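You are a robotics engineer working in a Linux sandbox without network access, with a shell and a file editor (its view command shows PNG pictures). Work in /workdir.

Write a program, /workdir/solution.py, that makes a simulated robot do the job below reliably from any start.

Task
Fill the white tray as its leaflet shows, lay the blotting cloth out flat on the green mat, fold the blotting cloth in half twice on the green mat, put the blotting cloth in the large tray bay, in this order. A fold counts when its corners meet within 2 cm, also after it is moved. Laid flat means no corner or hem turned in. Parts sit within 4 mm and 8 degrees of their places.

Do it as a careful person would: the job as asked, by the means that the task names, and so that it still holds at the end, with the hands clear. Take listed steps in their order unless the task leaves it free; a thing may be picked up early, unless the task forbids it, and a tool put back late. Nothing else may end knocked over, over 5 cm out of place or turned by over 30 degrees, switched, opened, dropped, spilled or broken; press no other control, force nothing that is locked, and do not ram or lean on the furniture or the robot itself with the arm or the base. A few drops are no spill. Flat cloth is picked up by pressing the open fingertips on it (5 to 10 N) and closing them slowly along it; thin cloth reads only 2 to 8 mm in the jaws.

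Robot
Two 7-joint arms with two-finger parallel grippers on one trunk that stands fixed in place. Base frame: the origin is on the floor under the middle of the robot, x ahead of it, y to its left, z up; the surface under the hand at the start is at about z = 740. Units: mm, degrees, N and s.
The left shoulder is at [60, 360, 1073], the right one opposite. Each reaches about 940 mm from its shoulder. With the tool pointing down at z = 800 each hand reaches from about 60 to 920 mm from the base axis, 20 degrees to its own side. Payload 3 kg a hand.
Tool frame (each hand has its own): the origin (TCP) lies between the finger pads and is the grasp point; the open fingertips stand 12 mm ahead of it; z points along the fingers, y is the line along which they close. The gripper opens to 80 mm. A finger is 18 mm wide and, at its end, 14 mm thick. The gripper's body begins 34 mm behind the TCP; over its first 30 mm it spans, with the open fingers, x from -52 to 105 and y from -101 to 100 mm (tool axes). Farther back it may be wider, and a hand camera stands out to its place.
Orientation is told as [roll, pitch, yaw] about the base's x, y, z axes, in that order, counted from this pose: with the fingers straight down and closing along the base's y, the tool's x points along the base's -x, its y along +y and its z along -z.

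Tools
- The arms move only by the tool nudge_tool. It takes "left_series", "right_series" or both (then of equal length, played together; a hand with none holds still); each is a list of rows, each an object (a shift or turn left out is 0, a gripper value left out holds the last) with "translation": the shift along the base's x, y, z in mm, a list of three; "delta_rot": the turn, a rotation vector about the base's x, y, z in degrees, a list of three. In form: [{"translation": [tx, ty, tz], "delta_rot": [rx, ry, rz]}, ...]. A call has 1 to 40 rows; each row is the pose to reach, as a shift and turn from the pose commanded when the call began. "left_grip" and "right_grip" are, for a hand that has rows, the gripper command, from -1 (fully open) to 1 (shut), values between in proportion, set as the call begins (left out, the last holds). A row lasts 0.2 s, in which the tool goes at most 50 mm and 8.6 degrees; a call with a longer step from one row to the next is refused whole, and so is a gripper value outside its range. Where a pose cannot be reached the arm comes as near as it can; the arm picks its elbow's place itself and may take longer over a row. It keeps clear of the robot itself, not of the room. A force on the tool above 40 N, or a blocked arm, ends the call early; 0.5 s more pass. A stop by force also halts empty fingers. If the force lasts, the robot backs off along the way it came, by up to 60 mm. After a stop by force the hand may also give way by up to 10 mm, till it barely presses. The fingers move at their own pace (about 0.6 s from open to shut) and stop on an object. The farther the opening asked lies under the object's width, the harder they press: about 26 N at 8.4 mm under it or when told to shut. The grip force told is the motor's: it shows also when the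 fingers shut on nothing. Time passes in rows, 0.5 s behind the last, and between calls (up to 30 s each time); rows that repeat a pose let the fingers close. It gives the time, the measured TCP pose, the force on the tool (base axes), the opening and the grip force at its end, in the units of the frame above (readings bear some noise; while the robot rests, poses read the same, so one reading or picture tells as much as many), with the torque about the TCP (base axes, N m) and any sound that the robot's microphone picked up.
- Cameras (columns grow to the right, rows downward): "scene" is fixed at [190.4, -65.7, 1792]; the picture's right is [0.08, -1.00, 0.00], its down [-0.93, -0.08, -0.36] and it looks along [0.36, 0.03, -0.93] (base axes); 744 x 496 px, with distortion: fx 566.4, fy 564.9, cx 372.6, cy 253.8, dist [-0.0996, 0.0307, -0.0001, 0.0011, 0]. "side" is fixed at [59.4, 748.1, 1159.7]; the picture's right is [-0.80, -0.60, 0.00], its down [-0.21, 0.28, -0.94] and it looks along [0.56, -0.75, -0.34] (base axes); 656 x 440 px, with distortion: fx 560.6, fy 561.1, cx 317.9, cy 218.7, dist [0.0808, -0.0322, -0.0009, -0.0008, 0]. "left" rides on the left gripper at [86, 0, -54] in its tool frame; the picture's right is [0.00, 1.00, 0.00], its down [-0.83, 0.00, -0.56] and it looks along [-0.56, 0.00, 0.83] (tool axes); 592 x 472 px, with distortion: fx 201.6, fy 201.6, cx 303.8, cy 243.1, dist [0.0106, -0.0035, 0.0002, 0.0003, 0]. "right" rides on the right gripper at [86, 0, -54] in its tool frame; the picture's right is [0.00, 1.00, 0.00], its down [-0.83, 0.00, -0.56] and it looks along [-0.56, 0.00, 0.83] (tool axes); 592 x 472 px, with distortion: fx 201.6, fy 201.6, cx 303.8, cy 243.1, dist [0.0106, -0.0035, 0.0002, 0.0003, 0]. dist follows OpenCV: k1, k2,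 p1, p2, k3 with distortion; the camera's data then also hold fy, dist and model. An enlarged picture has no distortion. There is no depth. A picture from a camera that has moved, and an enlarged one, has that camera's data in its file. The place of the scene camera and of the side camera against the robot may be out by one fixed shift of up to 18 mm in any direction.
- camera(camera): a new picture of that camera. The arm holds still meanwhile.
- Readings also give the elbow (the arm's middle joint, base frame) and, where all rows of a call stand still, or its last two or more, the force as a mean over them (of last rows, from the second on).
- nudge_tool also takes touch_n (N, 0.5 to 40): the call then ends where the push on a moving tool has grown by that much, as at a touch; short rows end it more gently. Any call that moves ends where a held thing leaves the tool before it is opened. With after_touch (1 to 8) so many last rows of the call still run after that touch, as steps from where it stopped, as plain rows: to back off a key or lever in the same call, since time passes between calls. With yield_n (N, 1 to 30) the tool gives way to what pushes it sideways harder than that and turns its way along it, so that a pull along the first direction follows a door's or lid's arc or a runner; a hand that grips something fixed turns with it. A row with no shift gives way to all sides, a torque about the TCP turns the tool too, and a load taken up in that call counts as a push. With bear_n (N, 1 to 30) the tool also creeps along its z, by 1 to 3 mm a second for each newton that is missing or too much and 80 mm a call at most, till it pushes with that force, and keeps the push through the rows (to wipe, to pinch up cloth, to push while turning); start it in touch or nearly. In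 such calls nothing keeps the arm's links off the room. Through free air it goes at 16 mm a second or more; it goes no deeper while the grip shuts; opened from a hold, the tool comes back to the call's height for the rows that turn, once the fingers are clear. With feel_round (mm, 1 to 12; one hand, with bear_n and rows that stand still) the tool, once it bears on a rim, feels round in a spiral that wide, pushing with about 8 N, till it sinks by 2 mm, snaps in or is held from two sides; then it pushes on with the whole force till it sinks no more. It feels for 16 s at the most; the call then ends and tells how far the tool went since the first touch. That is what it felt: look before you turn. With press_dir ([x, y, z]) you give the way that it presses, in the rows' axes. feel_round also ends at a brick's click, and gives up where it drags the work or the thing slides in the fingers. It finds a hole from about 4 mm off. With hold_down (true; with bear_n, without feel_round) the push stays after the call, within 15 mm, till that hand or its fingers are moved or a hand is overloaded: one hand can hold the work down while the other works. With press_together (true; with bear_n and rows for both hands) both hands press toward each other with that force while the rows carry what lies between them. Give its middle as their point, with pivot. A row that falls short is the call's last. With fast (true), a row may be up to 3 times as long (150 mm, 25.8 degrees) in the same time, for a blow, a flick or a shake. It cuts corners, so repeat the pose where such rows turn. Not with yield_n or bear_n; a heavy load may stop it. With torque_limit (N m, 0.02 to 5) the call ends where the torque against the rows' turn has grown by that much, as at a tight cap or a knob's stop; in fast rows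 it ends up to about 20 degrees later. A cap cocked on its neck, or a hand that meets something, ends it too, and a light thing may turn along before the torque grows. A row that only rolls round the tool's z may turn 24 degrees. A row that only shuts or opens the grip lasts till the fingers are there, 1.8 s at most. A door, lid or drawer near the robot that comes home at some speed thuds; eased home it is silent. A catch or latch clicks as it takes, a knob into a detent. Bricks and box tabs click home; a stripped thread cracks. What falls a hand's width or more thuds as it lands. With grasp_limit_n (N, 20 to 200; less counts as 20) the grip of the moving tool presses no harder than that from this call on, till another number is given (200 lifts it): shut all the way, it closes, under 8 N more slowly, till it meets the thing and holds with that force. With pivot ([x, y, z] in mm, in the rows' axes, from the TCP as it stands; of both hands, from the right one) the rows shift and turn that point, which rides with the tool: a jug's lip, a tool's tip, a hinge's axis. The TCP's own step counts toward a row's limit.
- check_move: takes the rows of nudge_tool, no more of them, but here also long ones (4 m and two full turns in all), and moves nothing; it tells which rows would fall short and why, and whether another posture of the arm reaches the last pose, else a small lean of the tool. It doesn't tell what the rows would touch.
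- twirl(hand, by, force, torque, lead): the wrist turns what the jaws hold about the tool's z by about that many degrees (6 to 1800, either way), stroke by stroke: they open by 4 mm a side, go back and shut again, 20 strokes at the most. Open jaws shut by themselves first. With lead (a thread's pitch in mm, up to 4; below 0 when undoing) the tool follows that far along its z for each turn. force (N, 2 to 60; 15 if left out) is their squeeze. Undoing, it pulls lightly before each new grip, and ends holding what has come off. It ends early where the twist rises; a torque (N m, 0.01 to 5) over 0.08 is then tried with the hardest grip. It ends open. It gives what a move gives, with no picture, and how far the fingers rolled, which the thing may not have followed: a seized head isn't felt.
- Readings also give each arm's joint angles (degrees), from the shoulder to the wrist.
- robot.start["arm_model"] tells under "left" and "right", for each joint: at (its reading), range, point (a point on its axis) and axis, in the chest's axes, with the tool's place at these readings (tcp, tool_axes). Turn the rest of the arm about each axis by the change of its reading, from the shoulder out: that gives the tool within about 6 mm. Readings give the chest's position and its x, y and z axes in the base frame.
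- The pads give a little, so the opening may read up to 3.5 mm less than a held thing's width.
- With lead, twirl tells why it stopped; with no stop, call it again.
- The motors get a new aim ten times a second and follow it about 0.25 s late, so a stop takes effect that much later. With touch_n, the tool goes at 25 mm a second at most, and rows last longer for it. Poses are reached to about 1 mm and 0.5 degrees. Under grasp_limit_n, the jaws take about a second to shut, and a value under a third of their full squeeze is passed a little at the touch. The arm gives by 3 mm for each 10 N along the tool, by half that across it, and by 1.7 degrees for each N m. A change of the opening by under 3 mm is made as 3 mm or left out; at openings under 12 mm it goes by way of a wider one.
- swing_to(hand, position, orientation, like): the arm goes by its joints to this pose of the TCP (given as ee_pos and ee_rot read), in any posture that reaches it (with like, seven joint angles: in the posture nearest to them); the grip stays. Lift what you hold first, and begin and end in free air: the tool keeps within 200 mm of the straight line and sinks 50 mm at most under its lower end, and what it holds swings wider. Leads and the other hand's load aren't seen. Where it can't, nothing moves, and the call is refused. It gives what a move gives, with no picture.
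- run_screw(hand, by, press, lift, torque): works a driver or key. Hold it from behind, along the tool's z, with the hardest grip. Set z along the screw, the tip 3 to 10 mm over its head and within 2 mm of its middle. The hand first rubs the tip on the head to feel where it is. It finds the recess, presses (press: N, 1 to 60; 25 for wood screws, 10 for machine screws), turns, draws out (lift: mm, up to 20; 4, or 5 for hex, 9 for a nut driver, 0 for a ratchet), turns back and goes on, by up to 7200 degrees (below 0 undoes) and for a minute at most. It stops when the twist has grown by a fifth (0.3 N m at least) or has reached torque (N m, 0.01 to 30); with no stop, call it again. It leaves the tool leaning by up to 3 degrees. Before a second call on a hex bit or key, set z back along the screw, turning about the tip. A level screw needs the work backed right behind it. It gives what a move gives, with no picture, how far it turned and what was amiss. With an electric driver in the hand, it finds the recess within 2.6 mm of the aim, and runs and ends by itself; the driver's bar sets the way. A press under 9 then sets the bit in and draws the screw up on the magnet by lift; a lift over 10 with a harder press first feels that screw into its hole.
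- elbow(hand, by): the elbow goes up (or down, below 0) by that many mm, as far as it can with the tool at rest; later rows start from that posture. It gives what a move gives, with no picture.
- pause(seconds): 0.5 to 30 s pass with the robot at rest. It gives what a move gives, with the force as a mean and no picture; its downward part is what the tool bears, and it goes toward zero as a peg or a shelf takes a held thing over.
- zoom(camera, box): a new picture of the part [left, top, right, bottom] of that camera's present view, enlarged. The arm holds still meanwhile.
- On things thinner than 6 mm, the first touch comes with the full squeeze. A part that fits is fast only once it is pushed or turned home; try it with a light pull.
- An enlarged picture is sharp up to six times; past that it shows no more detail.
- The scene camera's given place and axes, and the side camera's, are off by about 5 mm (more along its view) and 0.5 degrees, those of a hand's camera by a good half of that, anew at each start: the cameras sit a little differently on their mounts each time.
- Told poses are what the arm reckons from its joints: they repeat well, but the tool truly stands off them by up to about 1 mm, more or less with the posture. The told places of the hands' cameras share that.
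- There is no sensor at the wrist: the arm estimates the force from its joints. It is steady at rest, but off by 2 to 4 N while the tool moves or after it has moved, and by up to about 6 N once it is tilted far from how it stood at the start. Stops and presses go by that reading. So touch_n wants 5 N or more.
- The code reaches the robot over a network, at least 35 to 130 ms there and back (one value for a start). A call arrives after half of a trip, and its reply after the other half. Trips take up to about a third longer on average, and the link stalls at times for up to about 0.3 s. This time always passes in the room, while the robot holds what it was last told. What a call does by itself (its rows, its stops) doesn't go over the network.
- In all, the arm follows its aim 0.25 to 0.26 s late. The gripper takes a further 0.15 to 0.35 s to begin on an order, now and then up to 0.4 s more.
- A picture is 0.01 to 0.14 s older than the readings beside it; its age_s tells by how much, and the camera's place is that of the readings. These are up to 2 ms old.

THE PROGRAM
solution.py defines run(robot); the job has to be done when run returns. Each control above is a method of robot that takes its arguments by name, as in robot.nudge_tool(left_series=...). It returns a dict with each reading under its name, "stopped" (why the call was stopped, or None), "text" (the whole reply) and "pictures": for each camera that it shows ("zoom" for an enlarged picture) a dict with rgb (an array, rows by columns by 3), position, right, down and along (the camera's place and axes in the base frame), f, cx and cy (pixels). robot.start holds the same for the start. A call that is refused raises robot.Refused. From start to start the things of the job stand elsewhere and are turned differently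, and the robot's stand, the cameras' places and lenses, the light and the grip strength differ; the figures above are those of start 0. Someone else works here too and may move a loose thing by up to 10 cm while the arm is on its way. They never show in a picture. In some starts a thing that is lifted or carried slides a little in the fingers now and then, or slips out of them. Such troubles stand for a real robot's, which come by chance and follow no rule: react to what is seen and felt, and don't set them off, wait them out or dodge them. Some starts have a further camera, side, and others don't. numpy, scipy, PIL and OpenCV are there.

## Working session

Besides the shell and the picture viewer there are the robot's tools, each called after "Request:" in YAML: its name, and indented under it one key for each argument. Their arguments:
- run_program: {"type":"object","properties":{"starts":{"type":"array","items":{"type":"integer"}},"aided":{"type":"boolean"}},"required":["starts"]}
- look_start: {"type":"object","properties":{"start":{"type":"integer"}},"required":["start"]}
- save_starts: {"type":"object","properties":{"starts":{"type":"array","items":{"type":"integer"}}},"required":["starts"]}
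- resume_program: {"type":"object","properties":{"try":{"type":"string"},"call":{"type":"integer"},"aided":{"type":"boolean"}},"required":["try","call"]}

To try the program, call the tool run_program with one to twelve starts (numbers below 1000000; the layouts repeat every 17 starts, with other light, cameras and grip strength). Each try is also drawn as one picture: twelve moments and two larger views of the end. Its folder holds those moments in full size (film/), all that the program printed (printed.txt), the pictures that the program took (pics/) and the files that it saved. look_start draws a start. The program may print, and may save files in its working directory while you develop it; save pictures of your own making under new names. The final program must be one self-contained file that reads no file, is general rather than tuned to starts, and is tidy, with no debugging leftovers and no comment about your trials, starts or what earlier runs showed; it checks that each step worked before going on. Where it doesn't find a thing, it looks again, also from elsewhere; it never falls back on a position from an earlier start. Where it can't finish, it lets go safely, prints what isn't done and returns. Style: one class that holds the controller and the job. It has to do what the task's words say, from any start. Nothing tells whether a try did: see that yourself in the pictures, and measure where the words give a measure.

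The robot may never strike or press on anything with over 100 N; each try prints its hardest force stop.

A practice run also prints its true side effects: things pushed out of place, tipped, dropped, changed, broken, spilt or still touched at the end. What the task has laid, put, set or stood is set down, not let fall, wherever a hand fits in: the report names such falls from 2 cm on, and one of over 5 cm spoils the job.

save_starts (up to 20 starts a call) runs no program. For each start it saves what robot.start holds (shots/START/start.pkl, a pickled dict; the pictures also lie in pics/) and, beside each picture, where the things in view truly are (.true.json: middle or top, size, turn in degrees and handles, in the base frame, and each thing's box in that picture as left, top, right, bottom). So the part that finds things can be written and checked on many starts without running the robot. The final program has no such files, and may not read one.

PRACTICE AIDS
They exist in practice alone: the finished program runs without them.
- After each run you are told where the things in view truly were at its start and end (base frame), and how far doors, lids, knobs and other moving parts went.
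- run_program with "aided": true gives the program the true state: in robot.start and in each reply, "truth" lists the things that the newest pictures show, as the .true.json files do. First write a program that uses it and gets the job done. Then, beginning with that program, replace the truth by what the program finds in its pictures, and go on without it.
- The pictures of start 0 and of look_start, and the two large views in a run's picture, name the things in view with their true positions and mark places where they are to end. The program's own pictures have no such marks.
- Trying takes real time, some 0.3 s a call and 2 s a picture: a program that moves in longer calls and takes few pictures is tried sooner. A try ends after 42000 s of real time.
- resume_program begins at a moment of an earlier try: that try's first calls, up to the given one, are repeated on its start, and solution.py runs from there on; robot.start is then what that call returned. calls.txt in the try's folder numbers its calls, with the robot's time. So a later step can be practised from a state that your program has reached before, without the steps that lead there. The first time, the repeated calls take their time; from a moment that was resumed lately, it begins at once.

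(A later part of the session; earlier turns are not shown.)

```bash
cd /workdir; cat dev/p4_look.py dev/p7_main.py dev/t_fill.py dev/mk.sh
```

```text
    # ---------------------------------------------------------------- looking

    def view(self, camera, picture):
        """A picture with its camera's place, corrected as far as that is known."""
        rgb = picture["rgb"].astype(np.float32)
        view = corrected({
            "camera": camera, "rgb": rgb, "white": self.white.get(camera, np.full(3, rgb.mean())),
            "hidden": np.zeros(rgb.shape[:2], bool), "shades": {},
            "told": (np.array(picture["position"]), np.c_[picture["right"], picture["down"], picture["along"]]),
            "mount": self.pose(camera)[1] if camera in HANDS else np.eye(3),
            "lens": np.zeros(5) if picture.get("dist") is None else picture["dist"],
            "focal": np.array([picture["f"], picture.get("fy") or picture["f"]]),
            "centre": np.array([picture["cx"], picture["cy"]])}, self.errors[camera])
        if camera not in HANDS:
            return view
        boxes, pose = gripper_boxes(self.width(camera)), self.pose(camera)
        finger = np.array([corner for box in boxes[:3] for corner in product(*box.T)])
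        view["hidden"][int(project(view, carry(pose, boxes[3, 1] * [1, 0, 1]))[1]):] = True
        return hiding(view, [carry(pose, finger * [1, side, 1]) for side in (1, -1)])

    def look(self, camera):
        return self.view(camera, self.robot.camera(camera=camera)["pictures"][camera])

    def zoom(self, middle, half, tiles=1):
        """Enlarged scene pictures that together show the bench within half of the middle."""
        scene = self.view("scene", self.robot.start["pictures"]["scene"])
        size = np.array(scene["rgb"].shape[1::-1])
        corners = project(scene, at_height(middle, BENCH) + rectangle(*np.multiply(half, [2, 2]), 10, step=50)[:, :3])
        low, high = corners.min(axis=0).clip(0, size - 40), corners.max(axis=0).clip(40, size)
        views, part = [], (high - low) / tiles
        for place in product(range(tiles), repeat=2):
            box = np.r_[(low + part * place - 4).clip(0), (low + part * place + part + 4).clip(0, size)]
            reply = self.robot.zoom(camera="scene", box=box.astype(int).tolist())
            views.append(self.view("scene", reply["pictures"]["zoom"]))
        return views

    def look_from(self, hand, point, yaw=0.0):
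        """A picture from a hand whose fingertips stand at that point."""
        self.park([other(hand)])
        self.travel({hand: self.tips(hand, point, yaw)}, opening=80)
        return self.look(hand)

    def look_at(self, point):
        hand = "left" if point[1] > -20 else "right"
        return self.look_from(hand, at_height(point, BENCH + 170) - [60, 0, 0])

    def calibrate(self):
        """Find mat and tray, and from views of both work out how each camera sits and tints."""
        for _ in range(3):
            self.park()
            scene = self.look("scene")
            mat = search([scene], "mat", np.array([550, -200, BENCH]), (280, 550), range(-4, 5))[1]
            poses = {"mat": fit([scene], "mat", mat, (12, 5, 3)),
                     "tray": search([scene], "tray", mat[0] + [0, 250, 0], (280, 450), range(0, 360, 3))[1]}
            views = []
            for hand, point, yaws in (("left", poses["tray"][0] + [0, 40, 0], (0, -90, -170)),
                                      ("right", (poses["tray"][0] + mat[0]) / 2, (0, 90, 170))):
                point = np.array([np.clip(point[0], 450, 560), point[1], BENCH + 228])
                views += [self.look_from(hand, point, yaw) for yaw in yaws]
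            self.park()
            tray = search(views[:1], "tray", poses["tray"][0], 50, heading(poses["tray"][1][:, 0]) + np.arange(-3, 4))[1]
            shift = tray[0] - poses["tray"][0]
            self.errors["scene"] = self.errors["scene"] + np.r_[shift, 0, 0, 0]
            views += self.zoom(mat[0] + shift, 240) + self.zoom(tray[0], 210)
            errors, poses = fit_cameras(views, {"mat": (poses["mat"][0] + shift, poses["mat"][1]), "tray": tray}, self.errors)
            views = [corrected(view, errors[view["camera"]]) for view in views]
            if all(agreement([v for v in views if v["camera"] == c], "tray", poses["tray"]) > 0.7 for c in errors):
                floor = carry(poses["tray"], rectangle(100, 100, TRAY_FLOOR, BAY)[:, :3])
                for view in (views[0], views[3], views[-1]):
                    colours = sample(view["rgb"], project(view, floor)[None])[0]
                    self.white[view["camera"]] = np.median(colours, axis=0) * BENCH_TO_TRAY
                self.errors, self.things, self.tray_home = errors, poses, poses["tray"]
                return
            self.errors = {camera: np.zeros(6) for camera in errors}
        raise Unfinished("the mat and the tray were not found")

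    def may_lie(self, thing, points):
        """Where a thing is to be sought: the leaflet behind the tray, all else in front of the leaflet."""
        ahead = local(self.things["mat"], points)
        on_tray = (np.abs(local(self.things["tray"], points)[..., :2]) < np.divide(TRAY_SIZE, 2) + 15).all(axis=-1)
        if thing == "tray":
            return ahead[..., 0] < 250
        if thing == "leaflet":
            return (ahead[..., 0] > 170) & (ahead[..., 1] > 250) & ~on_tray
        return local(self.things["leaflet"], points)[..., 0] < 10

    def sightings(self, thing):
        """Ever wider looks for a thing, each giving its pose or None."""
        known, allowed = self.things.get(thing), partial(self.may_lie, thing)
        level = [0, 0, 8 * (thing == "brush")]
        if known is not None:
            yield find(self.scene, thing, known[0], 25, heading(known[1][:, 0]))
        if thing != "cup":
            yield find(self.scene, thing, carry(self.things["mat"], WORK_MIDDLE) + level, WORK_HALF, allowed=allowed)
        if known is not None:
            yield find([self.look_at(known[0])], thing, known[0], 25)
        for spot in carry(self.things["mat"], [[170, 570, 0], [170, 330, 0], [0, 500, 0], [50, 100, 0]]):
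            yield find([self.look_at(spot)], thing, spot + level, 200, allowed=allowed)

    def survey(self, *names):
        """Take new pictures of the bench and find these things anew."""
        self.park()
        self.scene = self.zoom(carry(self.things["mat"], WORK_MIDDLE), WORK_HALF, tiles=2)
        for thing in names:
            pose = next((pose for pose in self.sightings(thing) if pose is not None), None)
            if pose is None:
                raise Unfinished(f"the {thing} was not found")
            self.remember(thing, pose)

    def remember(self, thing, pose):
        """Note a thing's pose; what has been put in the tray goes with it."""
        if thing == "tray":
            if norm(pose[0] - self.things["tray"][0]) > 15:
                self.tray_home = pose
            for part in self.filled:
                self.things[part] = chain(pose, chain(inverse(self.things["tray"]), self.things[part]))
        self.things[thing] = pose

    def still_there(self, view, thing):
        """Take a thing's pose from a hand's view; False if it is not where it was thought to be."""
        before = self.things[thing]
        if thing == "tray":
            view = hiding(view, [carry(self.things[part], SOLIDS[part]) for part in ("plate", "cup")])
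        pose = fit([view], thing, before, rise=0.3 if thing == "tray" else 1e-3)
        if agreement([view], thing, pose) < 0.5: print('agree', thing, agreement([view], thing, pose))
        if agreement([view], thing, pose) < 0.45:
            pose = find([view], thing, before[0], 125, heading(before[1][:, 0]), partial(self.may_lie, thing))
            if pose is None:
                raise Unfinished(f"the {thing} was lost from sight")
        self.remember(thing, (at_height(pose[0], before[0][2]), pose[1]))
        return norm(pose[0] - before[0]) < 5

    def measure_brush(self):
        """The brush may rest on other things: views from two sides give its height and slope."""
        pose = self.things["brush"]
        hand = "left" if pose[0][1] > -20 else "right"
        side = 1 if hand == "left" else -1
        foot = at_height(carry(pose, [-25, 0, 0]), BENCH)
        views = [self.look_from(hand, foot + [-60, 0, 115]), self.look_from(hand, foot + [-15, 0, 140], -90 * side)]
        pose = fit(views + self.scene, "brush", pose, (14, 8, 4, 2, 1.5), rise=12, pitch=6)
        if min(agreement([view], "brush", pose) for view in views) < 0.4:
            raise Unfinished("the brush was lost from sight")
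        self.things["brush"] = pose

    def see_cloth(self, middle=None):
        """The cloth's outline, sought near the middle if one is given and else on the whole bench."""
        self.park()
        outline = None if middle is None else cloth_outline(self.zoom(middle, 210), middle, 260)
        if outline is None or np.abs(outline - middle).max() > 200:
            self.survey("tray")
            middle = carry(self.things["mat"], WORK_MIDDLE)
            outline = cloth_outline(self.scene, middle, WORK_HALF)
        for spot in carry(self.things["mat"], [[0, 550, 0], [0, 0, 0], [0, 280, 0]]):
            if outline is None:
                outline = cloth_outline([self.look_at(spot)], spot, 260)
        if outline is None:
            raise Unfinished("the cloth was not found")
        self.cloth = outline
        return outline

    def corners(self, outline):
        """An outline's corners: near left, near right, far right, far left."""
        ways = np.array([[-1, 1, 0], [-1, -1, 0], [1, -1, 0], [1, 1, 0]]) @ self.things["mat"][1].T
        return [outline[np.argmax(outline @ way)] + way * 0.7 for way in ways]

    def check_cloth(self, hand):
        """Make sure with a hand's camera that the cloth's edges near that hand are where they were."""
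        view, outline = self.look(hand), self.cloth + UP
        inward = np.cross(UP, np.roll(outline, -8, axis=0) - np.roll(outline, 8, axis=0))
        inward /= np.linalg.norm(inward, axis=1, keepdims=True) + 1e-9
        inside, outside = (sample(shade(view, "teal"), project(view, outline + k * inward)[None])[0] for k in (6, -6))
        seen = np.isfinite(inside - outside) & (np.linalg.norm((outline - view["place"])[:, :2], axis=1) < 170)
        share = ((inside - outside)[seen] > 0.15).mean() if seen.any() else 1.0
        if share < 0.9: print('cloth share', round(share, 2))
        if share < 0.7:
            raise Unfinished("the cloth has been moved")

    # ---------------------------------------------------------------- the job

    def __init__(self, robot):
        self.robot, self.state = robot, robot.start
        self.aim = {hand: self.pose(hand) for hand in HANDS}
        self.shoulder = {"left": np.array([60.0, 360.0, 1073.0]), "right": np.array([60.0, -360.0, 1073.0])}
        self.errors = {camera: np.zeros(6) for camera in ("scene", *HANDS)}
        self.white, self.things, self.scene, self.filled = {}, {}, [], []
    def run(self):
        import traceback, time
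        np.set_printoptions(suppress=True)
        try:
            self.calibrate(); self.survey('tray','leaflet','rest',*PLACES); self.see_cloth(); self.make_room(); self.survey('tray'); self.fill_tray()
        except Exception as e:
            print(traceback.format_exc()[-400:] if not isinstance(e,Unfinished) else e)
        T={t['name']:t for t in self.robot.camera(camera='scene')['truth']}; tr=T['build-up tray']; tr=placed(*tr['centre'][:2],tr['yaw'])
        print('END',[((local(tr,T[n]['centre'])-PLACES[k]).round().tolist(),round(wrap(T[n]['yaw']-heading(tr[1][:,0])))) for k,n in(('plate','welled mixing plate'),('cup','rinsing cup'),('brush','build-up brush')) if n in T],self.state['time_s'])
#!/bin/bash
# mk.sh [test file]: build solution.py; the test file is appended inside the class (overrides)
cd /workdir/dev
{ cat p0_head.py p1_shapes.py p3_vision.py; echo 'class Job:'; cat p2_motion.py p4_look.py p6_parts.py p5_cloth.py p7_main.py; [ -n "$1" ] && cat ../$1; printf '\n\ndef run(robot):\n    Job(robot).run()\n'; } > ../solution.py
cd ..; python3 -m py_compile solution.py && wc -l solution.py
```

```bash
cd /workdir; cat dev/p6_parts.py
```

```text
    # ---------------------------------------------------------------- planning grasps

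    def obstacles(self, *but):
        return np.vstack([carry(pose, SOLIDS[name]) for name, pose in self.things.items()
                          if name in SOLIDS and name not in but])

    @staticmethod
    def room(pose, opening, points):
        """The gripper's clearance at a pose and on its way down to it."""
        gaps = [clearance((pose[0] + UP * rise, pose[1]), opening, points) for rise in (0, 20)]
        return min(gaps + [lowest(pose, opening)[1] - BENCH - 12])

    def strain(self, hand, pose):
        """What it costs the arm to hold a pose; infinite where it can't."""
        if not self.reaches(hand, pose):
            return np.inf
        yaw, lean = yaw_and_lean(pose[1])
        return (0.1 * norm(lean) + 0.05 * max(0, abs(self.roll(hand, pose[0], yaw)) - 90)
                + 0.1 * max(0, 15 - self.spare_reach(hand, pose)))

    def grasps(self, thing):
        """Ways to take a part, each as its cost, the gripper's pose and the part's pose in the gripper."""
        pose = self.things[thing]
        offsets, spins, rolls = {
            "plate": ((0, -10, 10, -18, 18), (0, 180), (0,)),
            "cup": ((0,), range(0, 360, 15), (0,)),
            "brush": (range(-70, 51, 10), (0, 180), (0, -4, 4, -8, 8, -12, 12, -18, 18))}[thing]
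        for offset, spin, pitch, roll in product(offsets, spins, (0, -8, 8, -16, 16, -24, 24), rolls):
            yaw = heading(pose[1][:, 0]) + spin
            rot = tool_rot(yaw, (pitch * toward(yaw) + roll * toward(yaw + 90))[:2])
            if thing == "brush":
                tcp = carry(pose, [offset, 0, 0]) - (TIP - 4.5) * rot[:, 2]
                shallow = max(0.0, BENCH + 0.4 - lowest((tcp, rot), 12)[0])
                tcp, axis = tcp - shallow * rot[:, 2], pose[1][:, 0]
                across = unit(np.cross(axis, rot[:, 2]))
                part = pose[0], np.c_[axis, across, np.cross(axis, across)]
                cost = 0.06 * abs(offset - 5) + 0.2 * abs(roll) + 2 * shallow if shallow < 3.2 else np.inf
            else:
                point = carry(pose, [offset, 0, 8.5 if thing == "plate" else 24])
                tcp = point - TIP * rot[:, 2]
                tcp = tcp + UP * (point[2] - lowest((tcp, rot), 0)[0])
                part = pose if thing == "plate" else placed(*pose[0][:2], yaw, pose[0][2])
                cost = 0.2 * abs(offset)
            if cost < np.inf:
                yield cost + 0.1 * abs(pitch), (tcp, rot), chain(inverse((tcp, rot)), part)

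    def places(self, thing):
        """The poses in which a part sits in the tray as the leaflet shows."""
        spins = {"plate": (0, 180), "cup": range(0, 360, 15), "brush": (0,)}[thing]
        return [chain(self.things["tray"], (np.array(PLACES[thing]), turn(UP * spin))) for spin in spins]

    def spare_places(self, thing):
        """Free spots on the mat, to put a part down for a while."""
        spots = carry(self.things["mat"], list(product((-80, 0, 80), (80, 20, -40, -100), [4.5 * (thing == "brush")])))
        free = [spot for spot in spots if np.linalg.norm((self.obstacles(thing) - spot)[:, :2], axis=1).min() > 110]
        return [(spot, turn(UP * yaw)) for spot in free[:4] for yaw in range(0, 360, 45)]

    def plan(self, thing, places):
        """The best hand, gripper pose, hold and place (by its number) to move a part; None if there is none."""
        points, picks, best = self.obstacles(thing), [], (np.inf, None)
        for cost, pose, held in self.grasps(thing):
            costs = {hand: cost + self.strain(hand, pose) for hand in HANDS}
            if min(costs.values()) < np.inf and (gap := self.room(pose, JAWS[thing][1], points)) > 0.5:
                picks += [(costs[hand] + max(0, 6 - gap), hand, pose, held) for hand in HANDS]
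        for cost, hand, pose, held in sorted(picks, key=lambda pick: pick[0]):
            for number, place in enumerate(places):
                end = chain(place, inverse(held))
                total = cost + self.strain(hand, end) + 0.004 * norm(turn_vector(end[1] @ pose[1].T))
                if total < best[0] and (gap := self.room((end[0] + UP * 3, end[1]), JAWS[thing][2], points)) > 0.5:
                    total += max(0, 3 - gap)
                    best = min(best, (total, (hand, pose, held, number)), key=lambda option: option[0])
        return best[1]

    # ---------------------------------------------------------------- moving parts

    def hover(self, hand, thing, pose, opening, height):
        """Stand over a pose at a thing and look; returns the pose set right by what the hand sees."""
        fixed = chain(inverse(self.things[thing]), pose)
        self.park([other(hand)])
        self.travel({hand: (at_height(pose[0], BENCH + height), pose[1])}, opening=opening)
        if not self.still_there(self.look(hand), thing):
            raise Unfinished(f"the {thing} has been moved")
        return chain(self.things[thing], fixed)

    def lower(self, hand, pose):
        """Go down to a pose, gently at the end; returns how far short of it something stopped the hand."""
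        if self.move({hand: [(at_height(pose[0], self.aim[hand][0][2]), pose[1]), (pose[0] + UP * 14, pose[1])]}, 14):
            self.move({hand: pose}, 4, touch_n=7)
        return self.pose(hand)[0][2] - pose[0][2]

    def holds(self, hand, thing):
        return -5 < self.width(hand) - JAWS[thing][0] < 3.5

    def carry_part(self, hand, thing, held, goal):
        """Carry a part to a pose of the gripper, as low as the things in the way allow."""
        start, points = self.aim[hand], self.obstacles(thing)
        low, high = SOLIDS[thing].min(axis=0) - 10, SOLIDS[thing].max(axis=0) + [10, 10, 100]
        shares = np.linspace(0, 1, 17)
        for rise, late in product((0, 15, 35, 60, 110), (1, 2.5)):
            ends = [(at_height(point, max(start[0][2], goal[0][2]) + rise), rot) for point, rot in (start, goal)]
            path = [(a[0], b[1]) for a, b in zip(self.between(hand, *ends, ease(shares)),
                                                 self.between(hand, *ends, ease(shares) ** late))]
            inside = (local(chain(pose, held), points) for pose in path[3:])
            if (all(clearance(pose, JAWS[thing][0], points) > 8 for pose in path[3:])
                    and not any(((low < near) & (near < high)).all(axis=1).any() for near in inside)):
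                break
        short = norm(goal[0] - start[0]) < 10 and norm(turn_vector(goal[1] @ start[1].T)) < 5
        if not self.move({hand: goal if short else path + [goal]}, 30) or not self.holds(hand, thing):
            raise Unfinished(f"the {thing} left the fingers")

    def hold_seen(self, view, hand, thing, held):
        """The part's pose in the gripper, as the hand's camera sees it; None if it can't tell."""
        pose = fit([view], thing, chain(self.pose(hand), held), (10, 5, 2.5, 1.5), rise=3, pitch=3)
        if agreement([view], thing, pose) < .5: print('unseen', thing)
        return chain(inverse(self.pose(hand)), pose) if agreement([view], thing, pose) > 0.45 else None

    def line_up(self, hand, thing, held, places, number):
        """Lift a part and bring it over its place; returns the gripper's pose there and the hold by then."""
        first, now = self.hold_seen(self.look(hand), hand, thing, held), held
        self.shift([hand], UP * 32, 8)
        for height in (30, 30, 110, 30, 110, 30):
            goal = chain(places(thing)[number], inverse(now))
            self.carry_part(hand, thing, now, (goal[0] + UP * height, goal[1]))
            view = self.look(hand)
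            seen = self.hold_seen(view, hand, thing, now)
            if first is not None and seen is not None:
                slid = chain(seen, chain(inverse(first), held))
                if norm(slid[0] - held[0]) > 1.5 or norm(turn_vector(slid[1] @ held[1].T)) > 2:
                    print('slid in hand', thing, (slid[0] - held[0]).round(1), turn_vector(slid[1] @ held[1].T).round(1))
                    now = slid
            self.things[thing] = chain(self.pose(hand), now)
            with suppress(Unfinished):
                if places != self.places or self.still_there(view, "tray") and height == 30:
                    return chain(places(thing)[number], inverse(now)), now
        raise Unfinished("the tray was lost from sight")

    def move_part(self, thing, places):
        """Take a part and set it down at one of its places. Returns False if no grasp can do that."""
        plan = self.plan(thing, places(thing))
        if plan is None:
            return False
        hand, pose, held, number = plan
        if places != self.places: print('aside', thing)
        pose = self.hover(hand, thing, pose, JAWS[thing][1], 85 if thing == "cup" else 60)
        if self.lower(hand, pose) > 3:
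            raise Unfinished(f"something lies in the way to the {thing}")
        self.grip([hand], 0)
        try:
            if not self.holds(hand, thing):
                raise Unfinished(f"the {thing} was not caught")
            pose, held = self.line_up(hand, thing, held, places, number)
        finally:
            if self.holds(hand, thing):
                short = self.lower(hand, (pose[0] + UP * (thing == "plate"), pose[1]))
                if short > 1.5: print('short', thing, round(short, 1), self.width(hand))
                self.things[thing] = chain(self.pose(hand), held)
            self.grip([hand], JAWS[thing][2], 3)
            self.shift([hand], UP * 45, 12)
        return True

    def rake(self, thing, spots, opening, distance):
        """Draw a thing away from the leaflet, the fingertips behind it. Returns False if they fit nowhere."""
        pull, points, options = -self.things["leaflet"][1][:, 0], self.obstacles(), []
        others = self.obstacles(thing, "leaflet")
        for (spot, cost), hand, pitch, gap in product(spots, HANDS, range(0, 25, 4), (11, 13, 16)):
            rot = tool_rot(heading(-pull), -pull[:2] * pitch)
            tcp = spot - pull * gap - TIP * rot[:, 2]
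            pose = tcp + UP * (spot[2] - lowest((tcp, rot), opening)[0]), rot
            by = pull * (gap - 9 + distance(spot))
            room = min(self.room(pose, opening, points), clearance((pose[0] + by, rot), opening, others))
            if room > 0.3:
                options.append((cost + self.strain(hand, pose) + 2 * max(0, 4 - room), hand, pose, by))
        cost, hand, pose, by = min(options, key=lambda option: option[0], default=(np.inf,) * 4)
        if cost == np.inf:
            return False
        if self.lower(hand, self.hover(hand, thing, pose, opening, 60)) > 3:
            raise Unfinished(f"the fingers did not get behind the {thing}")
        self.shift([hand], by, 4); print('rake', thing, round(norm(by)))
        self.shift([hand], -pull * 3 + UP * 45, 12)
        return True

    def draw_out(self, thing):
        """Make room for the gripper's body between a part and the leaflet."""
        pose, leaflet = self.things[thing], self.things["leaflet"]
        pull = -leaflet[1][:, 0]

        def lacking(point, wanted):
            return max(12.0, wanted + local(leaflet, point)[0])

        if thing != "brush":
            far = (carry(pose, SOLIDS[thing]) - pose[0]) @ -pull
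            return self.rake(thing, [(pose[0] - pull * far.max() + UP * 8, 0)], 30, lambda p: lacking(pose[0], 84))
        others, spots = self.obstacles("brush", "leaflet"), []
        for s in range(-60, 56, 5):
            spot = carry(pose, [s, 0, 0])
            swept = carry(pose, line((s - 14, 0, 0), (85, 0, 0))[:, :3] if s > 0 else line((-85, 0, 0), (s + 14, 0, 0))[:, :3])
            swept = np.vstack([swept + pull * k * (lacking(spot, 76) + 22) for k in (0.4, 0.7, 1)])
            if np.linalg.norm((swept[:, None] - others)[..., :2], axis=2).min() > 6:
                spots.append((spot - pull * 4.5 - UP * min(6.0, spot[2] - BENCH - 1.5), 0.03 * abs(s)))
        if self.rake("brush", spots, 0, lambda spot: lacking(spot, 72)):
            return True
        posts = carry(self.things["rest"], rectangle(104, 30, 12)[:, :3])
        spot = posts.mean(axis=0) - pull * ((posts - posts.mean(axis=0)) @ -pull).max()
        return self.rake("rest", [(spot, 0)], 80, lambda spot: 36)

    def brush_over_plate(self):
        """Heights over the bench of those points of the brush that lie within the plate's outline."""
        brush = local(self.things["plate"], carry(self.things["brush"], SOLIDS["brush"]))
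        return brush[(np.abs(brush[:, :2]) < [42, 27]).all(axis=1), 2]

    def misplaced(self, thing):
        """Whether a part, as last seen, is off its place in the tray."""
        point, rot = chain(inverse(self.things["tray"]), self.things[thing])
        angle = {"plate": wrap(heading(rot[:, 0]), 180), "cup": 0, "brush": heading(rot[:, 0])}[thing]
        if 1.5 < norm((point - PLACES[thing])[:2]) < 30: print('off', thing, (point - PLACES[thing]).round(1), round(angle, 1))
        return norm((point - PLACES[thing])[:2]) > 2.8 or abs(angle) > 5

    def fetch(self, thing):
        """One step toward getting a part into the tray."""
        if thing == "plate" and len(self.brush_over_plate()):
            self.measure_brush()
            if (self.brush_over_plate() > 16).any():
                return self.move_part("brush", self.spare_places) or self.draw_out("brush")
        if thing == "brush":
            self.measure_brush()
        return (self.move_part(thing, self.places) or self.move_part(thing, self.spare_places)
                or self.draw_out(thing))

    def make_room(self):
        """Slide the tray a little where it leaves too little of the mat free or crowds the cloth."""
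        tray, home = self.things["tray"], self.tray_home
        edge = np.vstack([self.obstacles("tray", *self.filled), self.cloth])[::3]
        rim = rectangle(*TRAY_SIZE, 0, step=400)[:, :3]

        def cost(pose):
            free = local(self.things["mat"], carry(pose, rim))[:, 1].min() + MAT_SIZE[1] / 2
            gap = np.linalg.norm((np.abs(local(pose, edge)[:, :2]) - np.divide(TRAY_SIZE, 2)).clip(0), axis=1).min()
            shift, spin = norm(pose[0] - tray[0]), norm(turn_vector(pose[1] @ tray[1].T))
            return max(0, 318 - free) + 2 * max(0, 18 - gap) + 0.1 * shift + 0.3 * spin + 5 * (shift + spin > 0)

        goals = [(home[0] + [0, dy, 0], turn(UP * spin) @ home[1])
                 for dy in range(-44, 45, 4) for spin in range(-20, 21, 5)]
        goal, options = min([tray] + goals, key=cost), []
        if goal is tray:
            return
        for (u, v, yaw), spin, hand in product(((0, 153, 0), (100, 60, 90), (-100, 60, 90)), (0, 180), HANDS):
            hold = np.array([u, v, TIP + 6.5]), tool_rot(yaw + spin)
            start, end = chain(tray, hold), chain(goal, hold)
            options.append((self.strain(hand, start) + self.strain(hand, end) - 0.05 * norm(end[0] - start[0])
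                            + max(0, 5 - self.room(start, 24, self.obstacles("tray"))), hand, hold))
        _, hand, hold = min(options, key=lambda option: option[0])
        if self.lower(hand, self.hover(hand, "tray", chain(tray, hold), 24, 70)) > 3:
            raise Unfinished("the fingers did not get over the tray's wall")
        self.grip([hand], 0)
        self.move({hand: chain(goal, hold)}, 6)
        self.grip([hand], 24, 3)
        self.shift([hand], UP * 45, 15)
        self.remember("tray", goal)
        self.tray_home = home
        print('slid', round(goal[0][1] - tray[0][1]), round(turn_vector(goal[1] @ tray[1].T)[2]))

    def fill_tray(self):
        for thing in PLACES:
            for _ in range(8):
                if not self.misplaced(thing):
                    break
                try:
                    if not self.fetch(thing):
                        raise Unfinished(f"no way to take the {thing} was found")
                except Unfinished as trouble:
                    print(f"Trying again: {trouble}.")
                self.survey("tray", "leaflet", "rest", *(part for part in PLACES if part not in self.filled))
            else:
                raise Unfinished(f"the {thing} is not in its place")
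            self.filled.append(thing)
```

```bash
cd /workdir; cat dev/p5_cloth.py; cat dev/t_aid.py; cat dev/lv.py dev/mont.py
```

```text
    # ---------------------------------------------------------------- holding cloth

    def tips(self, hand, point, yaw, opening=0.0, lean=(0.0, 0.0)):
        """The pose that puts the fingertips at a point, leaning outward if the reach demands it."""
        rot = self.leaned(hand, point + UP * TIP, yaw, lean, spare=8.0)[1]
        tcp = point - TIP * rot[:, 2]
        return tcp + UP * (point[2] - lowest((tcp, rot), opening)[0]), rot

    def level_tips(self, hand, point, yaw, opening):
        """As tips, but with both fingertips at one height: the hand leans only across its jaws."""
        for pitch in sorted(range(-30, 31, 2), key=abs):
            rot = tool_rot(yaw, pitch * toward(yaw)[:2])
            tcp = point - TIP * rot[:, 2]
            pose = tcp + UP * (point[2] - lowest((tcp, rot), opening)[0]), rot
            if self.spare_reach(hand, pose) > 4:
                break
        return pose

    def pinch(self, poses):
        """Press open fingertips on one layer of cloth and close them along it."""
        self.move({h: (p - UP * 3.5, r) for h, (p, r) in poses.items()}, step=6)
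        self.grip(list(poses), 0)
        self.grip(list(poses), 0)
        return self.holds_cloth(poses)

    def holds_cloth(self, hands):
        return all(self.width(hand) > 0.8 for hand in hands)

    def carry_cloth(self, steps):
        """Lead the hands through poses, step by step, and check that they still hold the cloth."""
        hands = list(steps[0])
        self.play({h: [step[h] for step in steps] for h in hands})
        if not self.holds_cloth(hands):
            raise Unfinished("the cloth left the fingers")
        if any(norm(self.pose(h)[0] - steps[-1][h][0]) > 8 for h in hands):
            raise Unfinished("the arms could not follow the cloth's way")

    def pair(self, middle, angle, span, lean=(0.0, 0.0)):
        """Both hands on a level line of that heading, the left one ahead, their cameras outward."""
        half = toward(angle) * span / 2
        return {"left": self.tips("left", middle + half, angle + 180),
                "right": self.tips("right", middle - half, angle, lean=lean)}

    @staticmethod
    def laying_way(hang, drag, last=7.0):
        """Way (ahead, up) of the fingertips that lays down cloth hanging from them, its far end at 0.

        The end touches down earlier and is dragged to its place, which keeps its hem from turning in.
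        """
        count = int((hang + drag) / 10)
        way = [(-drag - 20, hang + 48), (-drag - 16, hang + 34), (-drag - 9, hang + 21)]
        return way + [((hang + 4) * k - drag * (1 - k) ** 2, last + (hang + 12 - last) * (1 - k))
                      for k in np.arange(count + 1) / count]

    # ---------------------------------------------------------------- laying the cloth out

    def cloth_place(self):
        """Middle of the flat cloth on the mat: at easy reach, and as far left as the tray allows."""
        tray = local(self.mat, carry(self.tray, SOLIDS["tray"]))
        left = np.clip(tray[:, 1].min() - 32, CLOTH + 8 - MAT_SIZE[1] / 2, MAT_SIZE[1] / 2 - 15)
        room = (MAT_SIZE[0] - CLOTH) / 2 - 16
        return carry(self.mat, [np.clip(500 - self.mat[0][0], -room, room), left - CLOTH / 2, 0])

    def lay_out(self):
        near, far = self.see_cloth_edge()
        along = unit(far - near)
        angle, inward = heading(along), np.cross(UP, along)
        spots = {"right": near + along * PINCH_SIDE, "left": far - along * PINCH_SIDE}
        poses = {}
        for hand, yaw in (("right", angle), ("left", angle + 180)):
            poses[hand] = self.level_tips(hand, spots[hand] + inward * (PINCH / 2 + 5), yaw, PINCH)
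            self.travel({hand: (poses[hand][0] + UP * 16, poses[hand][1])}, opening=PINCH)
        if not self.pinch(poses):
            raise Unfinished("the cloth's corners could not be pinched")
        hang, span = CLOTH - PINCH - 5, CLOTH - 2 * PINCH_SIDE + self.variant['span']
        held = {h: at_height(carry(self.aim[h], [0, 0, TIP]), BENCH + 6) for h in HANDS}
        first_span, forward = norm(held["left"] - held["right"]), max(0.0, 510 - held["right"][0])
        steps = []
        for k in ease(np.arange(1, 25) / 24):
            turned, width = angle + (90 - angle) * k, first_span + (span - first_span) * min(1, 3 * k)
            middle = held["right"] + toward(turned) * width / 2 + [forward * k, 0, (hang + 85) * k]
            steps.append(self.pair(middle, turned, width, np.array([5, 18]) * min(1, 6 * k, 2 - 2 * k)))
        self.carry_cloth(steps)
        self.raise_elbows()
        place, ahead = self.cloth_place(), self.mat[1][:, 0]
        square, touch = heading(ahead) + 90, place - ahead * CLOTH / 2
        way = [touch + ahead * s + UP * z for s, z in self.laying_way(hang, min(100.0, touch[0] - 290))]
        over = at_height(way[0], middle[2])
        self.carry_cloth([self.pair(middle + (over - middle) * [k ** 2, k, k], 90 + (square - 90) * k, span)
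                          for k in ease(np.arange(1, 25) / 24)])
        self.raise_elbows()
        self.carry_cloth([self.pair(point, square, span) for point in [(over + way[0]) / 2] + way])
        self.release_flat(ahead)
        self.park()
        print('wanted', place.round()[:2].tolist())

    def release_flat(self, ahead):
        self.shift(HANDS, -UP * 8, 4)
        self.grip(HANDS, PINCH, 3)
        outward = {"left": np.cross(UP, ahead), "right": np.cross(ahead, UP)}
        self.move({h: (self.aim[h][0] + ahead * 12 + outward[h] * self.variant['out'], self.aim[h][1]) for h in HANDS}, 5)
        self.shift(HANDS, UP * 50, 15)

    # ---------------------------------------------------------------- folding

    def strip_place(self, middle, along):
        """Where the middle of the strip's open edge is to lie, so that a finger fits beside its left end."""
        ahead, tray, options = np.cross(along, UP), carry(self.tray, SOLIDS["tray"]), []
        for dx in range(-30, 41, 10):
            for dy in range(-30, 21, 2):
                end = middle + ahead * dx + along * dy
                left, right = end + along * (CLOTH / 2 + 4), end - along * (CLOTH / 2 + 4)
                finger = left - ahead * 52 + along * 19 + np.outer([-9, 9], ahead)
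                edge = np.vstack([finger, line(left, left - ahead * CLOTH / 2, 20)[:, :3] + along * 4])
                gap = np.linalg.norm((np.abs(local(self.tray, edge)[:, :2]) - np.array(TRAY_SIZE) / 2 + 10).clip(0), axis=1).min() - 10
                over = -MAT_SIZE[1] / 2 - local(self.mat, right)[1]
                options.append((5 * max(0, 5 - gap) + max(0, over + 12) + 0.1 * abs(dy) + 0.05 * abs(dx - 30), dx, dy, gap, over))
        _, dx, dy, gap, over = min(options)
        print('strip', dx, dy, round(gap), round(over))
        return middle + ahead * dx + along * dy

    def fold_across(self):
        """First fold: both hands lift the cloth's middle line and lay it down toward the robot."""
        near_left, near_right, far_right, far_left = self.see_cloth()
        left, right = (near_left + far_left) / 2, (near_right + far_right) / 2
        along = unit(left - right)
        angle = heading(along)
        poses = {"right": self.level_tips("right", right + along * PINCH_SIDE, angle, PINCH),
                 "left": self.level_tips("left", left - along * PINCH_SIDE, angle + 180, PINCH)}
        for hand, (point, rot) in poses.items():
            self.travel({hand: (point + UP * 16, rot)}, opening=PINCH)
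        if not self.pinch(poses):
            raise Unfinished("the cloth's middle line could not be pinched")
        middle, span = (left + right) / 2, norm(left - right) - 2 * PINCH_SIDE
        hang, ahead = (CLOTH - PINCH) / 2, np.cross(along, UP)
        end = self.strip_place(middle, along)
        way = [end - ahead * s + UP * z for s, z in self.laying_way(hang, 20, 9) + [(hang + 10, 6)]]
        rise = way[0] - middle
        way = [middle + rise * [k ** 3, k ** 3, k] + UP * 6 * (1 - k) for k in ease(np.arange(1, 13) / 12)] + way
        self.carry_cloth([self.pair(point, angle, span) for point in way])
        self.grip(HANDS, 24, 3)
        self.move({h: [(self.aim[h][0] - ahead * 18 + UP * 8, self.aim[h][1]),
                       (self.aim[h][0] - ahead * 30 + UP * 45, self.aim[h][1])] for h in HANDS}, 12)
        self.park()

    def fold_over(self):
        """Second fold: one hand takes the strip's left end and carries it over to the right end."""
        hand, opening, inset = "right", self.variant['w2'], self.variant['d2']
        near_left, near_right, far_right, far_left = self.see_cloth()
        along = unit(far_right - far_left)
        back, yaw = np.cross(along, UP), heading(along) + 270
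        spot = far_left + back * inset + along * (opening / 2 - 4)
        tilted = tool_rot(yaw, along[:2] * np.degrees(1.15 / (opening + 14.5)))
        self.travel({hand: (spot + UP * (TIP + 18), tilted)}, opening=opening)
        self.move({hand: (spot + UP * (TIP - 5), tilted)}, 6)
        start = self.aim[hand][0]
        self.play({hand: [(start + along * (opening / 2 - 2) * k, tilted) for k in (0.1, 0.45, 0.8, 1, 1, 1)]},
                  0, grasp_limit_n=40)
        self.grip([hand], 0)
        print('w', self.width(hand))
        start = at_height(self.aim[hand][0], BENCH + 6)
        end = far_right + back * inset - along * (opening - 13) + UP * 14
        self.carry_cloth([{hand: self.tips(hand, start + (end - start) * k + UP * 74 * np.sin(np.pi * k), yaw)}
                          for k in ease(np.arange(1, 21) / 20)])
        self.grip([hand], 40, 3)
        self.shift([hand], UP * (self.variant['h'] - 14), 6)
        self.shift([hand], along * 60, 6)
        self.shift([hand], UP * 40, 15)
        self.park()

    # ---------------------------------------------------------------- putting the cloth away

    def put_away(self):
        """Take the packet by its open corner, where all four layers end, and lay it in the bay."""
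        hand, depth, hang = "right", 24.0, 170.0
        corner, inward = self.see_open_corner()
        yaw = heading(inward)
        spot = corner + inward * depth
        self.travel({hand: (spot + UP * (TIP + 24), tool_rot(yaw))}, opening=80)
        self.move({hand: (spot + UP * (TIP - 1.0), tool_rot(yaw))}, 6)
        self.grip([hand], 0)
        if self.state['stopped']: print('stop')
        self.grip([hand], 0)
        print('w', self.width(hand))
        self.carry_cloth([{hand: self.tips(hand, spot + inward * 80 * k * k + UP * (4 + (hang + 75) * k), yaw)}
                          for k in ease(np.arange(1, 17) / 16)])
        bay = carry(self.tray, [*BAY, TRAY_FLOOR])
        options = []
        for angle in heading(self.tray[1][:, 0]) + np.array([45, 135, 225, 315]):
            end, touch = bay - toward(angle) * (95 - depth), bay + toward(angle) * 100
            pose = self.tips(hand, end + UP * 6, angle)
            roll = abs(self.roll(hand, end, angle))
            options.append((abs(wrap(angle - yaw)) + 10 * max(0, roll - 130)
                            + 30 * norm(yaw_and_lean(pose[1])[1])
                            + 50 * max(0, 8 - clearance(pose, 60, self.parts_in_tray())), angle, end, touch))
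        _, angle, end, touch = min(options, key=lambda option: option[0])
        over = self.tips(hand, at_height(touch, BENCH + hang + 79), angle)
        steps = [{hand: pose} for pose in self.between(hand, self.aim[hand], over, ease(np.arange(1, 21) / 20))]
        steps += [{hand: self.tips(hand, touch + UP * (hang + z), angle)} for z in (65, 45, 28, 20)]
        self.carry_cloth(steps)
        self.carry_cloth([{hand: self.tips(hand, touch + (end - touch) * k + UP * (6 + (hang + 14) * (1 - k) ** 1.25), angle)}
                          for k in np.arange(1, 21) / 20])
        self.grip([hand], 64, 4)
        self.shift([hand], UP * 45, 15)
        self.grip([hand], 0)
        inward = toward(angle)
        if self.variant['pat']:
            self.move({hand: [self.tips(hand, end - inward * 6 + UP * z, angle) for z in (30, 2, 50)]}, 8)
        else:
            self.move({hand: [self.tips(hand, end + inward * s + UP * z, angle) for s, z in ((50, 40), (50, 7), (-22, 6), (-22, 50))]}, 8)
        self.park()

    def __init__(self, robot):
        self.robot, self.state = robot, robot.start
        self.aim = {h: self.pose(h) for h in HANDS}
        self.shoulder = {"left":np.array([60,360,1073.]),"right":np.array([60,-360,1073.])}
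        self.cams={}
    def T(self):
        self.cams['scene']=(o:=self.robot.camera(camera='scene'))['pictures']['scene']; return things(o)
    def note(self,tag): pass
    def report(self,tag,r=200):
        t=self.T()['blotting cloth']; t=things(zoom_at(self.robot,'scene',self.cams['scene'],t['centre'],r))['blotting cloth']; C=np.array(t['own_corners'],float)
        D=np.linalg.norm(C[:,None]-C,axis=2)
        print(tag,{'flat':lambda:(t['lies_open'],[round(D[i,(i+1)%4]) for i in range(4)],t['top_z'],C.mean(0)[:2].round().tolist()),'fold1':lambda:(np.round(C[0]-C[3]).tolist(),np.round(C[1]-C[2]).tolist()) if D[0,3]<D[0,1] else (np.round(C[0]-C[1]).tolist(),np.round(C[3]-C[2]).tolist())}.get(tag,lambda:(round(D.max()),(C-C.mean(0)).round().astype(int).tolist(),t['top_z']))())
    def see_cloth_edge(self):
        C=np.array(self.T()['blotting cloth']['own_corners'],float); C[:,2]=BENCH; return C[1],C[2]
    def see_cloth(self):
        C=np.array(self.T()['blotting cloth']['own_corners'],float); C[:,2]=BENCH; m=C.mean(0)
        if np.ptp(C[:,0])<120:
            C=C[np.argsort(C[:,1])]; R,L=C[:2].mean(0),C[2:].mean(0); L[1]=C[3,1]; b=np.cross(unit(R-L),UP)*135; return L+b,R+b,R,L
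        return [C[np.argmax((C-m)@d)] for d in ([-1,1,0],[-1,-1,0],[1,-1,0],[1,1,0])]
    def see_open_corner(self):
        t=self.T()['blotting cloth']; C=np.array(t['own_corners'],float); ang=heading(np.array(t['centre'])-C.mean(0)); u,v=toward(ang+45),toward(ang-45)
        return u*(C@u).min()+v*(C@v).min()+UP*BENCH,toward(ang)
    def parts_in_tray(self): return carry(self.tray,SOLIDS['cup']+[*RING,4])
    def make_room(self,C):
        tray=self.tray; edge=line(C[0],C[1])[:,:3]; best=None; C=np.array(C)
        free=lambda t:carry(t,SOLIDS['tray'])[:,1].min()-(self.mat[0][1]-200)
        def gap(t,P): return np.linalg.norm((np.abs(local(t,P)[:,:2])-[102,155]).clip(0),axis=1).min()
        for dy in range(-44,45,4):
            for da in range(-20,21,5):
                t=(tray[0]+[0,dy,0],turn(UP*da)@tray[1])
                cost=max(0,315-free(t))+2*max(0,16-gap(t,edge))+2*max(0,22-gap(t,C))+.1*abs(dy)+.3*abs(da)+3*bool(dy or da)
                if best is None or cost<best[0]: best=cost,t,dy,da
        if not any(best[2:]): return
        G=[]
        for p,yaw in (((0,153,0),0),((100,40,0),90),((-100,40,0),90)):
            for h in HANDS:
                for f in (0,180):
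                    g=(np.array(p)+UP*(6.5+TIP),tool_rot(yaw+f)); a,b=chain(tray,g),chain(best[1],g)
                    if self.reaches(h,a) and self.reaches(h,b): G.append((-norm(b[0]-a[0])+.1*abs(self.roll(h,a[0],yaw_and_lean(a[1])[0])),h,a,b))
        _,h,a,b=min(G,key=lambda g:g[0])
        self.travel({h:(a[0]+UP*20,a[1])},opening=24); self.move({h:a},8); self.grip([h],0); self.move({h:b},6)
        self.grip([h],24); self.shift([h],UP*40); self.park()
        t=self.T()['build-up tray']; self.tray=placed(*t['centre'][:2],t['yaw'])
    def run(self):
        g=np.random.default_rng(); self.variant=dict(span=int(g.choice([-2,2])),out=int(g.choice([4,9])),w2=46,d2=int(g.choice([46,56])),h=int(g.choice([9,12])),pat=int(g.integers(2))); print(*self.variant.values())
        self.park(); T=self.T(); tr=T['build-up tray']; self.tray=placed(*tr['centre'][:2],tr['yaw']); self.mat=placed(*T['green mat']['top'][:2],0)
        try:
            self.make_room(self.see_cloth_edge())
            self.lay_out(); self.report('flat'); self.fold_across(); self.report('fold1'); self.fold_over(); self.report('fold2',130); self.put_away(); self.report('bay',130)
        except Unfinished as e: print(e,[self.width(h) for h in HANDS],[self.pose(h)[0].round().tolist() for h in HANDS],self.state['stopped'],[l[:200] for l in self.state['text'].split('\n') if 'short' in l])
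def run(robot): Job(robot).run()
# offline: rebuild views of a run from its saved pictures (uncorrected cameras)
exec(open('/workdir/dev/offv.py').read())
import json,glob
def pv(run,n,white=None):
    f=glob.glob(f'/workdir/runs/{run}/pics/{n:03d}_*.png')[0]; c=json.load(open(f[:-4]+'.json')); c['rgb']=cv2.imread(f)[:,:,::-1]
    return mkview({'pic':c},white=white or [c['rgb'].mean()]*3)
import sys,cv2,numpy as np
# mont.py out cols width files...
out,cols,w=sys.argv[1],int(sys.argv[2]),int(sys.argv[3]); fs=sys.argv[4:]
ims=[]
for f in fs:
    im=cv2.imread(f); im=cv2.resize(im,(w,int(im.shape[0]*w/im.shape[1])),interpolation=cv2.INTER_AREA if w<im.shape[1] else cv2.INTER_CUBIC)
    cv2.putText(im,f.split('/')[-1][:-4][:24],(3,14),0,.45,(0,0,255),1); ims.append(im)
h=max(i.shape[0] for i in ims)
ims=[np.pad(i,((0,h-i.shape[0]),(0,0),(0,0))) for i in ims]
while len(ims)%cols: ims.append(ims[0]*0)
cv2.imwrite(out,np.vstack([np.hstack(ims[i:i+cols]) for i in range(0,len(ims),cols)]))
```

```bash
cd /workdir; for s in 3 6 15; do echo == $s; cat runs/039_start$s/printed.txt | cut -c1-160; done; ls runs/039_start3/pics | head -100 | tr '\n' ' '
```

```text
== 3
slid 44 5
aside brush
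short brush 47.3 0.0
Trying again: the brush left the fingers.
slid in hand cup [ 4.1 -0.1 -0.8] [-0.1  1.9 -6.1]
short cup 5.3 49.0
off cup [-0.4  3.  -4. ] 0
agree cup 0.3875
Trying again: the cup was lost from sight.
off cup [-2.9 -0.8 -4. ] 0
agree cup 0.4375
Trying again: the cup was lost from sight.
off cup [-2.7 -0.6 -4. ] 0
unseen brush
Trying again: the brush left the fingers.
short brush 3.6 7.8
END [([0.0, -1.0, 7.0], 0), ([-1.0, -1.0, 25.0], -86), ([-3.0, 0.0, 1.0], 0)] 311.5
== 6
slid in hand plate [-1.3  0.1  1.6] [ 0.   0.  -0.1]
agree cup 0.025
Trying again: the cup has been moved.
slid in hand cup [ 2.7  0.2 -0.5] [-0.1  1.2 -6.4]
short cup 4.6 48.0
off cup [-0.5 -3.3  4.6] 0
agree cup 0.3875
Trying again: the cup was lost from sight.
off cup [-2.1  0.4 -4. ] 0
rake rest 43
rake rest 40
rake brush 47
aside brush
unseen brush
Trying again: the brush left the fingers.
unseen brush
unseen brush
aside brush
slid in hand brush [-1.4  0.5 -2.2] [0.  3.6 0.3]
agree brush 0.4883720930232558
unseen brush
unseen brush
aside brush
slid in hand brush [-0.6  0.8 -2.4] [0.1 5.  0.4]
the brush is not in its place
END [([-0.0, 1.0, 7.0], 0), ([-0.0, -0.0, 25.0], -141), ([249.0, 91.0, -18.0], -179)] 460.5
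== 15
agree plate 0.44692737430167595
Trying again: the plate was lost from sight.
agree plate 0.4245810055865922
Trying again: the plate was lost from sight.
agree plate 0.4581005586592179
unseen plate
unseen plate
slid in hand cup [-1.  -0.1  0.5] [ 0.4 -0.1  2.6]
aside brush
unseen brush
unseen brush
unseen brush
unseen brush
aside brush
agree brush 0.45348837209302323
short brush 3.2 7.4
agree brush 0.0
Trying again: the brush has been moved.
unseen brush
short brush 1.8 5.1
aside brush
short brush 1.6 7.4
Trying again: the brush was lost from sight.
Trying again: the brush was lost from sight.
the brush is not in its place
END [([0.0, -1.0, 7.0], -179), ([1.0, 1.0, 25.0], -81), ([-110.0, -133.0, -18.0], 178)] 404.6
000_left.json 000_left.png 000_right.json 000_right.png 000_scene.json 000_scene.png 000_side.json 000_side.png 002_scene.json 002_scene.png 005_left.json 005_left.png 007_left.json 007_left.png 010_left.json 010_left.png 014_right.json 014_right.png 016_right.json 016_right.png 019_right.json 019_right.png 021_zoom.json 021_zoom.png 022_zoom.json 022_zoom.png 023_zoom.json 023_zoom.png 025_zoom.json 025_zoom.png 026_zoom.json 026_zoom.png 027_zoom.json 027_zoom.png 030_left.json 030_left.png 033_zoom.json 033_zoom.png 034_zoom.json 034_zoom.png 035_zoom.json 035_zoom.png 036_zoom.json 036_zoom.png 039_left.json 039_left.png 049_zoom.json 049_zoom.png 050_zoom.json 050_zoom.png 051_zoom.json 051_zoom.png 052_zoom.json 052_zoom.png 054_left.json 054_left.png 057_left.json 057_left.png 060_left.json 060_left.png 064_left.json 064_left.png 074_zoom.json 074_zoom.png 075_zoom.json 075_zoom.png 076_zoom.json 076_zoom.png 077_zoom.json 077_zoom.png 080_left.json 080_left.png 084_left.json 084_left.png 088_left.json 088_left.png 095_zoom.json 095_zoom.png 096_zoom.json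 096_zoom.png 097_zoom.json 097_zoom.png 098_zoom.json 098_zoom.png 101_left.json 101_left.png 105_left.json 105_left.png 109_left.json 109_left.png 117_zoom.json 117_zoom.png 118_zoom.json 118_zoom.png 119_zoom.json 119_zoom.png 120_zoom.json 120_zoom.png 122_left.json 122_left.png 
```

```bash
cd /workdir; sed -n 55,75p runs/039_start3/calls.txt | cut -c1-220; ls runs/039_start3/pics | grep -E 'right.png|left.png' | tr '\n' ' '; P=runs/039_start3/pics; python3 dev/mont.py /tmp/m.png 2 592 $P/054_left.png $P/057_left.png $P/060_left.png $P/064_left.png
```

```text
55 108.5 s nudge_tool
56 110.4 s nudge_tool
57 111.8 s nudge_tool
58 117.0 s nudge_tool
59 117.1 s zoom
60 117.2 s zoom
61 117.4 s zoom
62 117.5 s zoom
63 123.4 s nudge_tool
64 123.5 s camera
65 124.8 s nudge_tool
66 126.2 s nudge_tool
67 128.2 s nudge_tool
68 128.3 s camera
69 129.8 s nudge_tool
70 134.8 s nudge_tool
71 134.9 s camera
72 136.2 s nudge_tool
73 137.7 s nudge_tool
74 139.3 s nudge_tool
75 140.7 s nudge_tool
000_left.png 000_right.png 005_left.png 007_left.png 010_left.png 014_right.png 016_right.png 019_right.png 030_left.png 039_left.png 054_left.png 057_left.png 060_left.png 064_left.png 080_left.png 084_left.png 088_left.png 101_left.png 105_left.png 109_left.png 122_left.png 124_left.png 129_right.png 133_left.png 135_left.png 143_left.png 145_left.png 154_left.png 159_right.png 161_right.png 163_right.png 168_right.png 180_right.png 182_right.png 184_right.png 188_right.png 192_right.png 
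```

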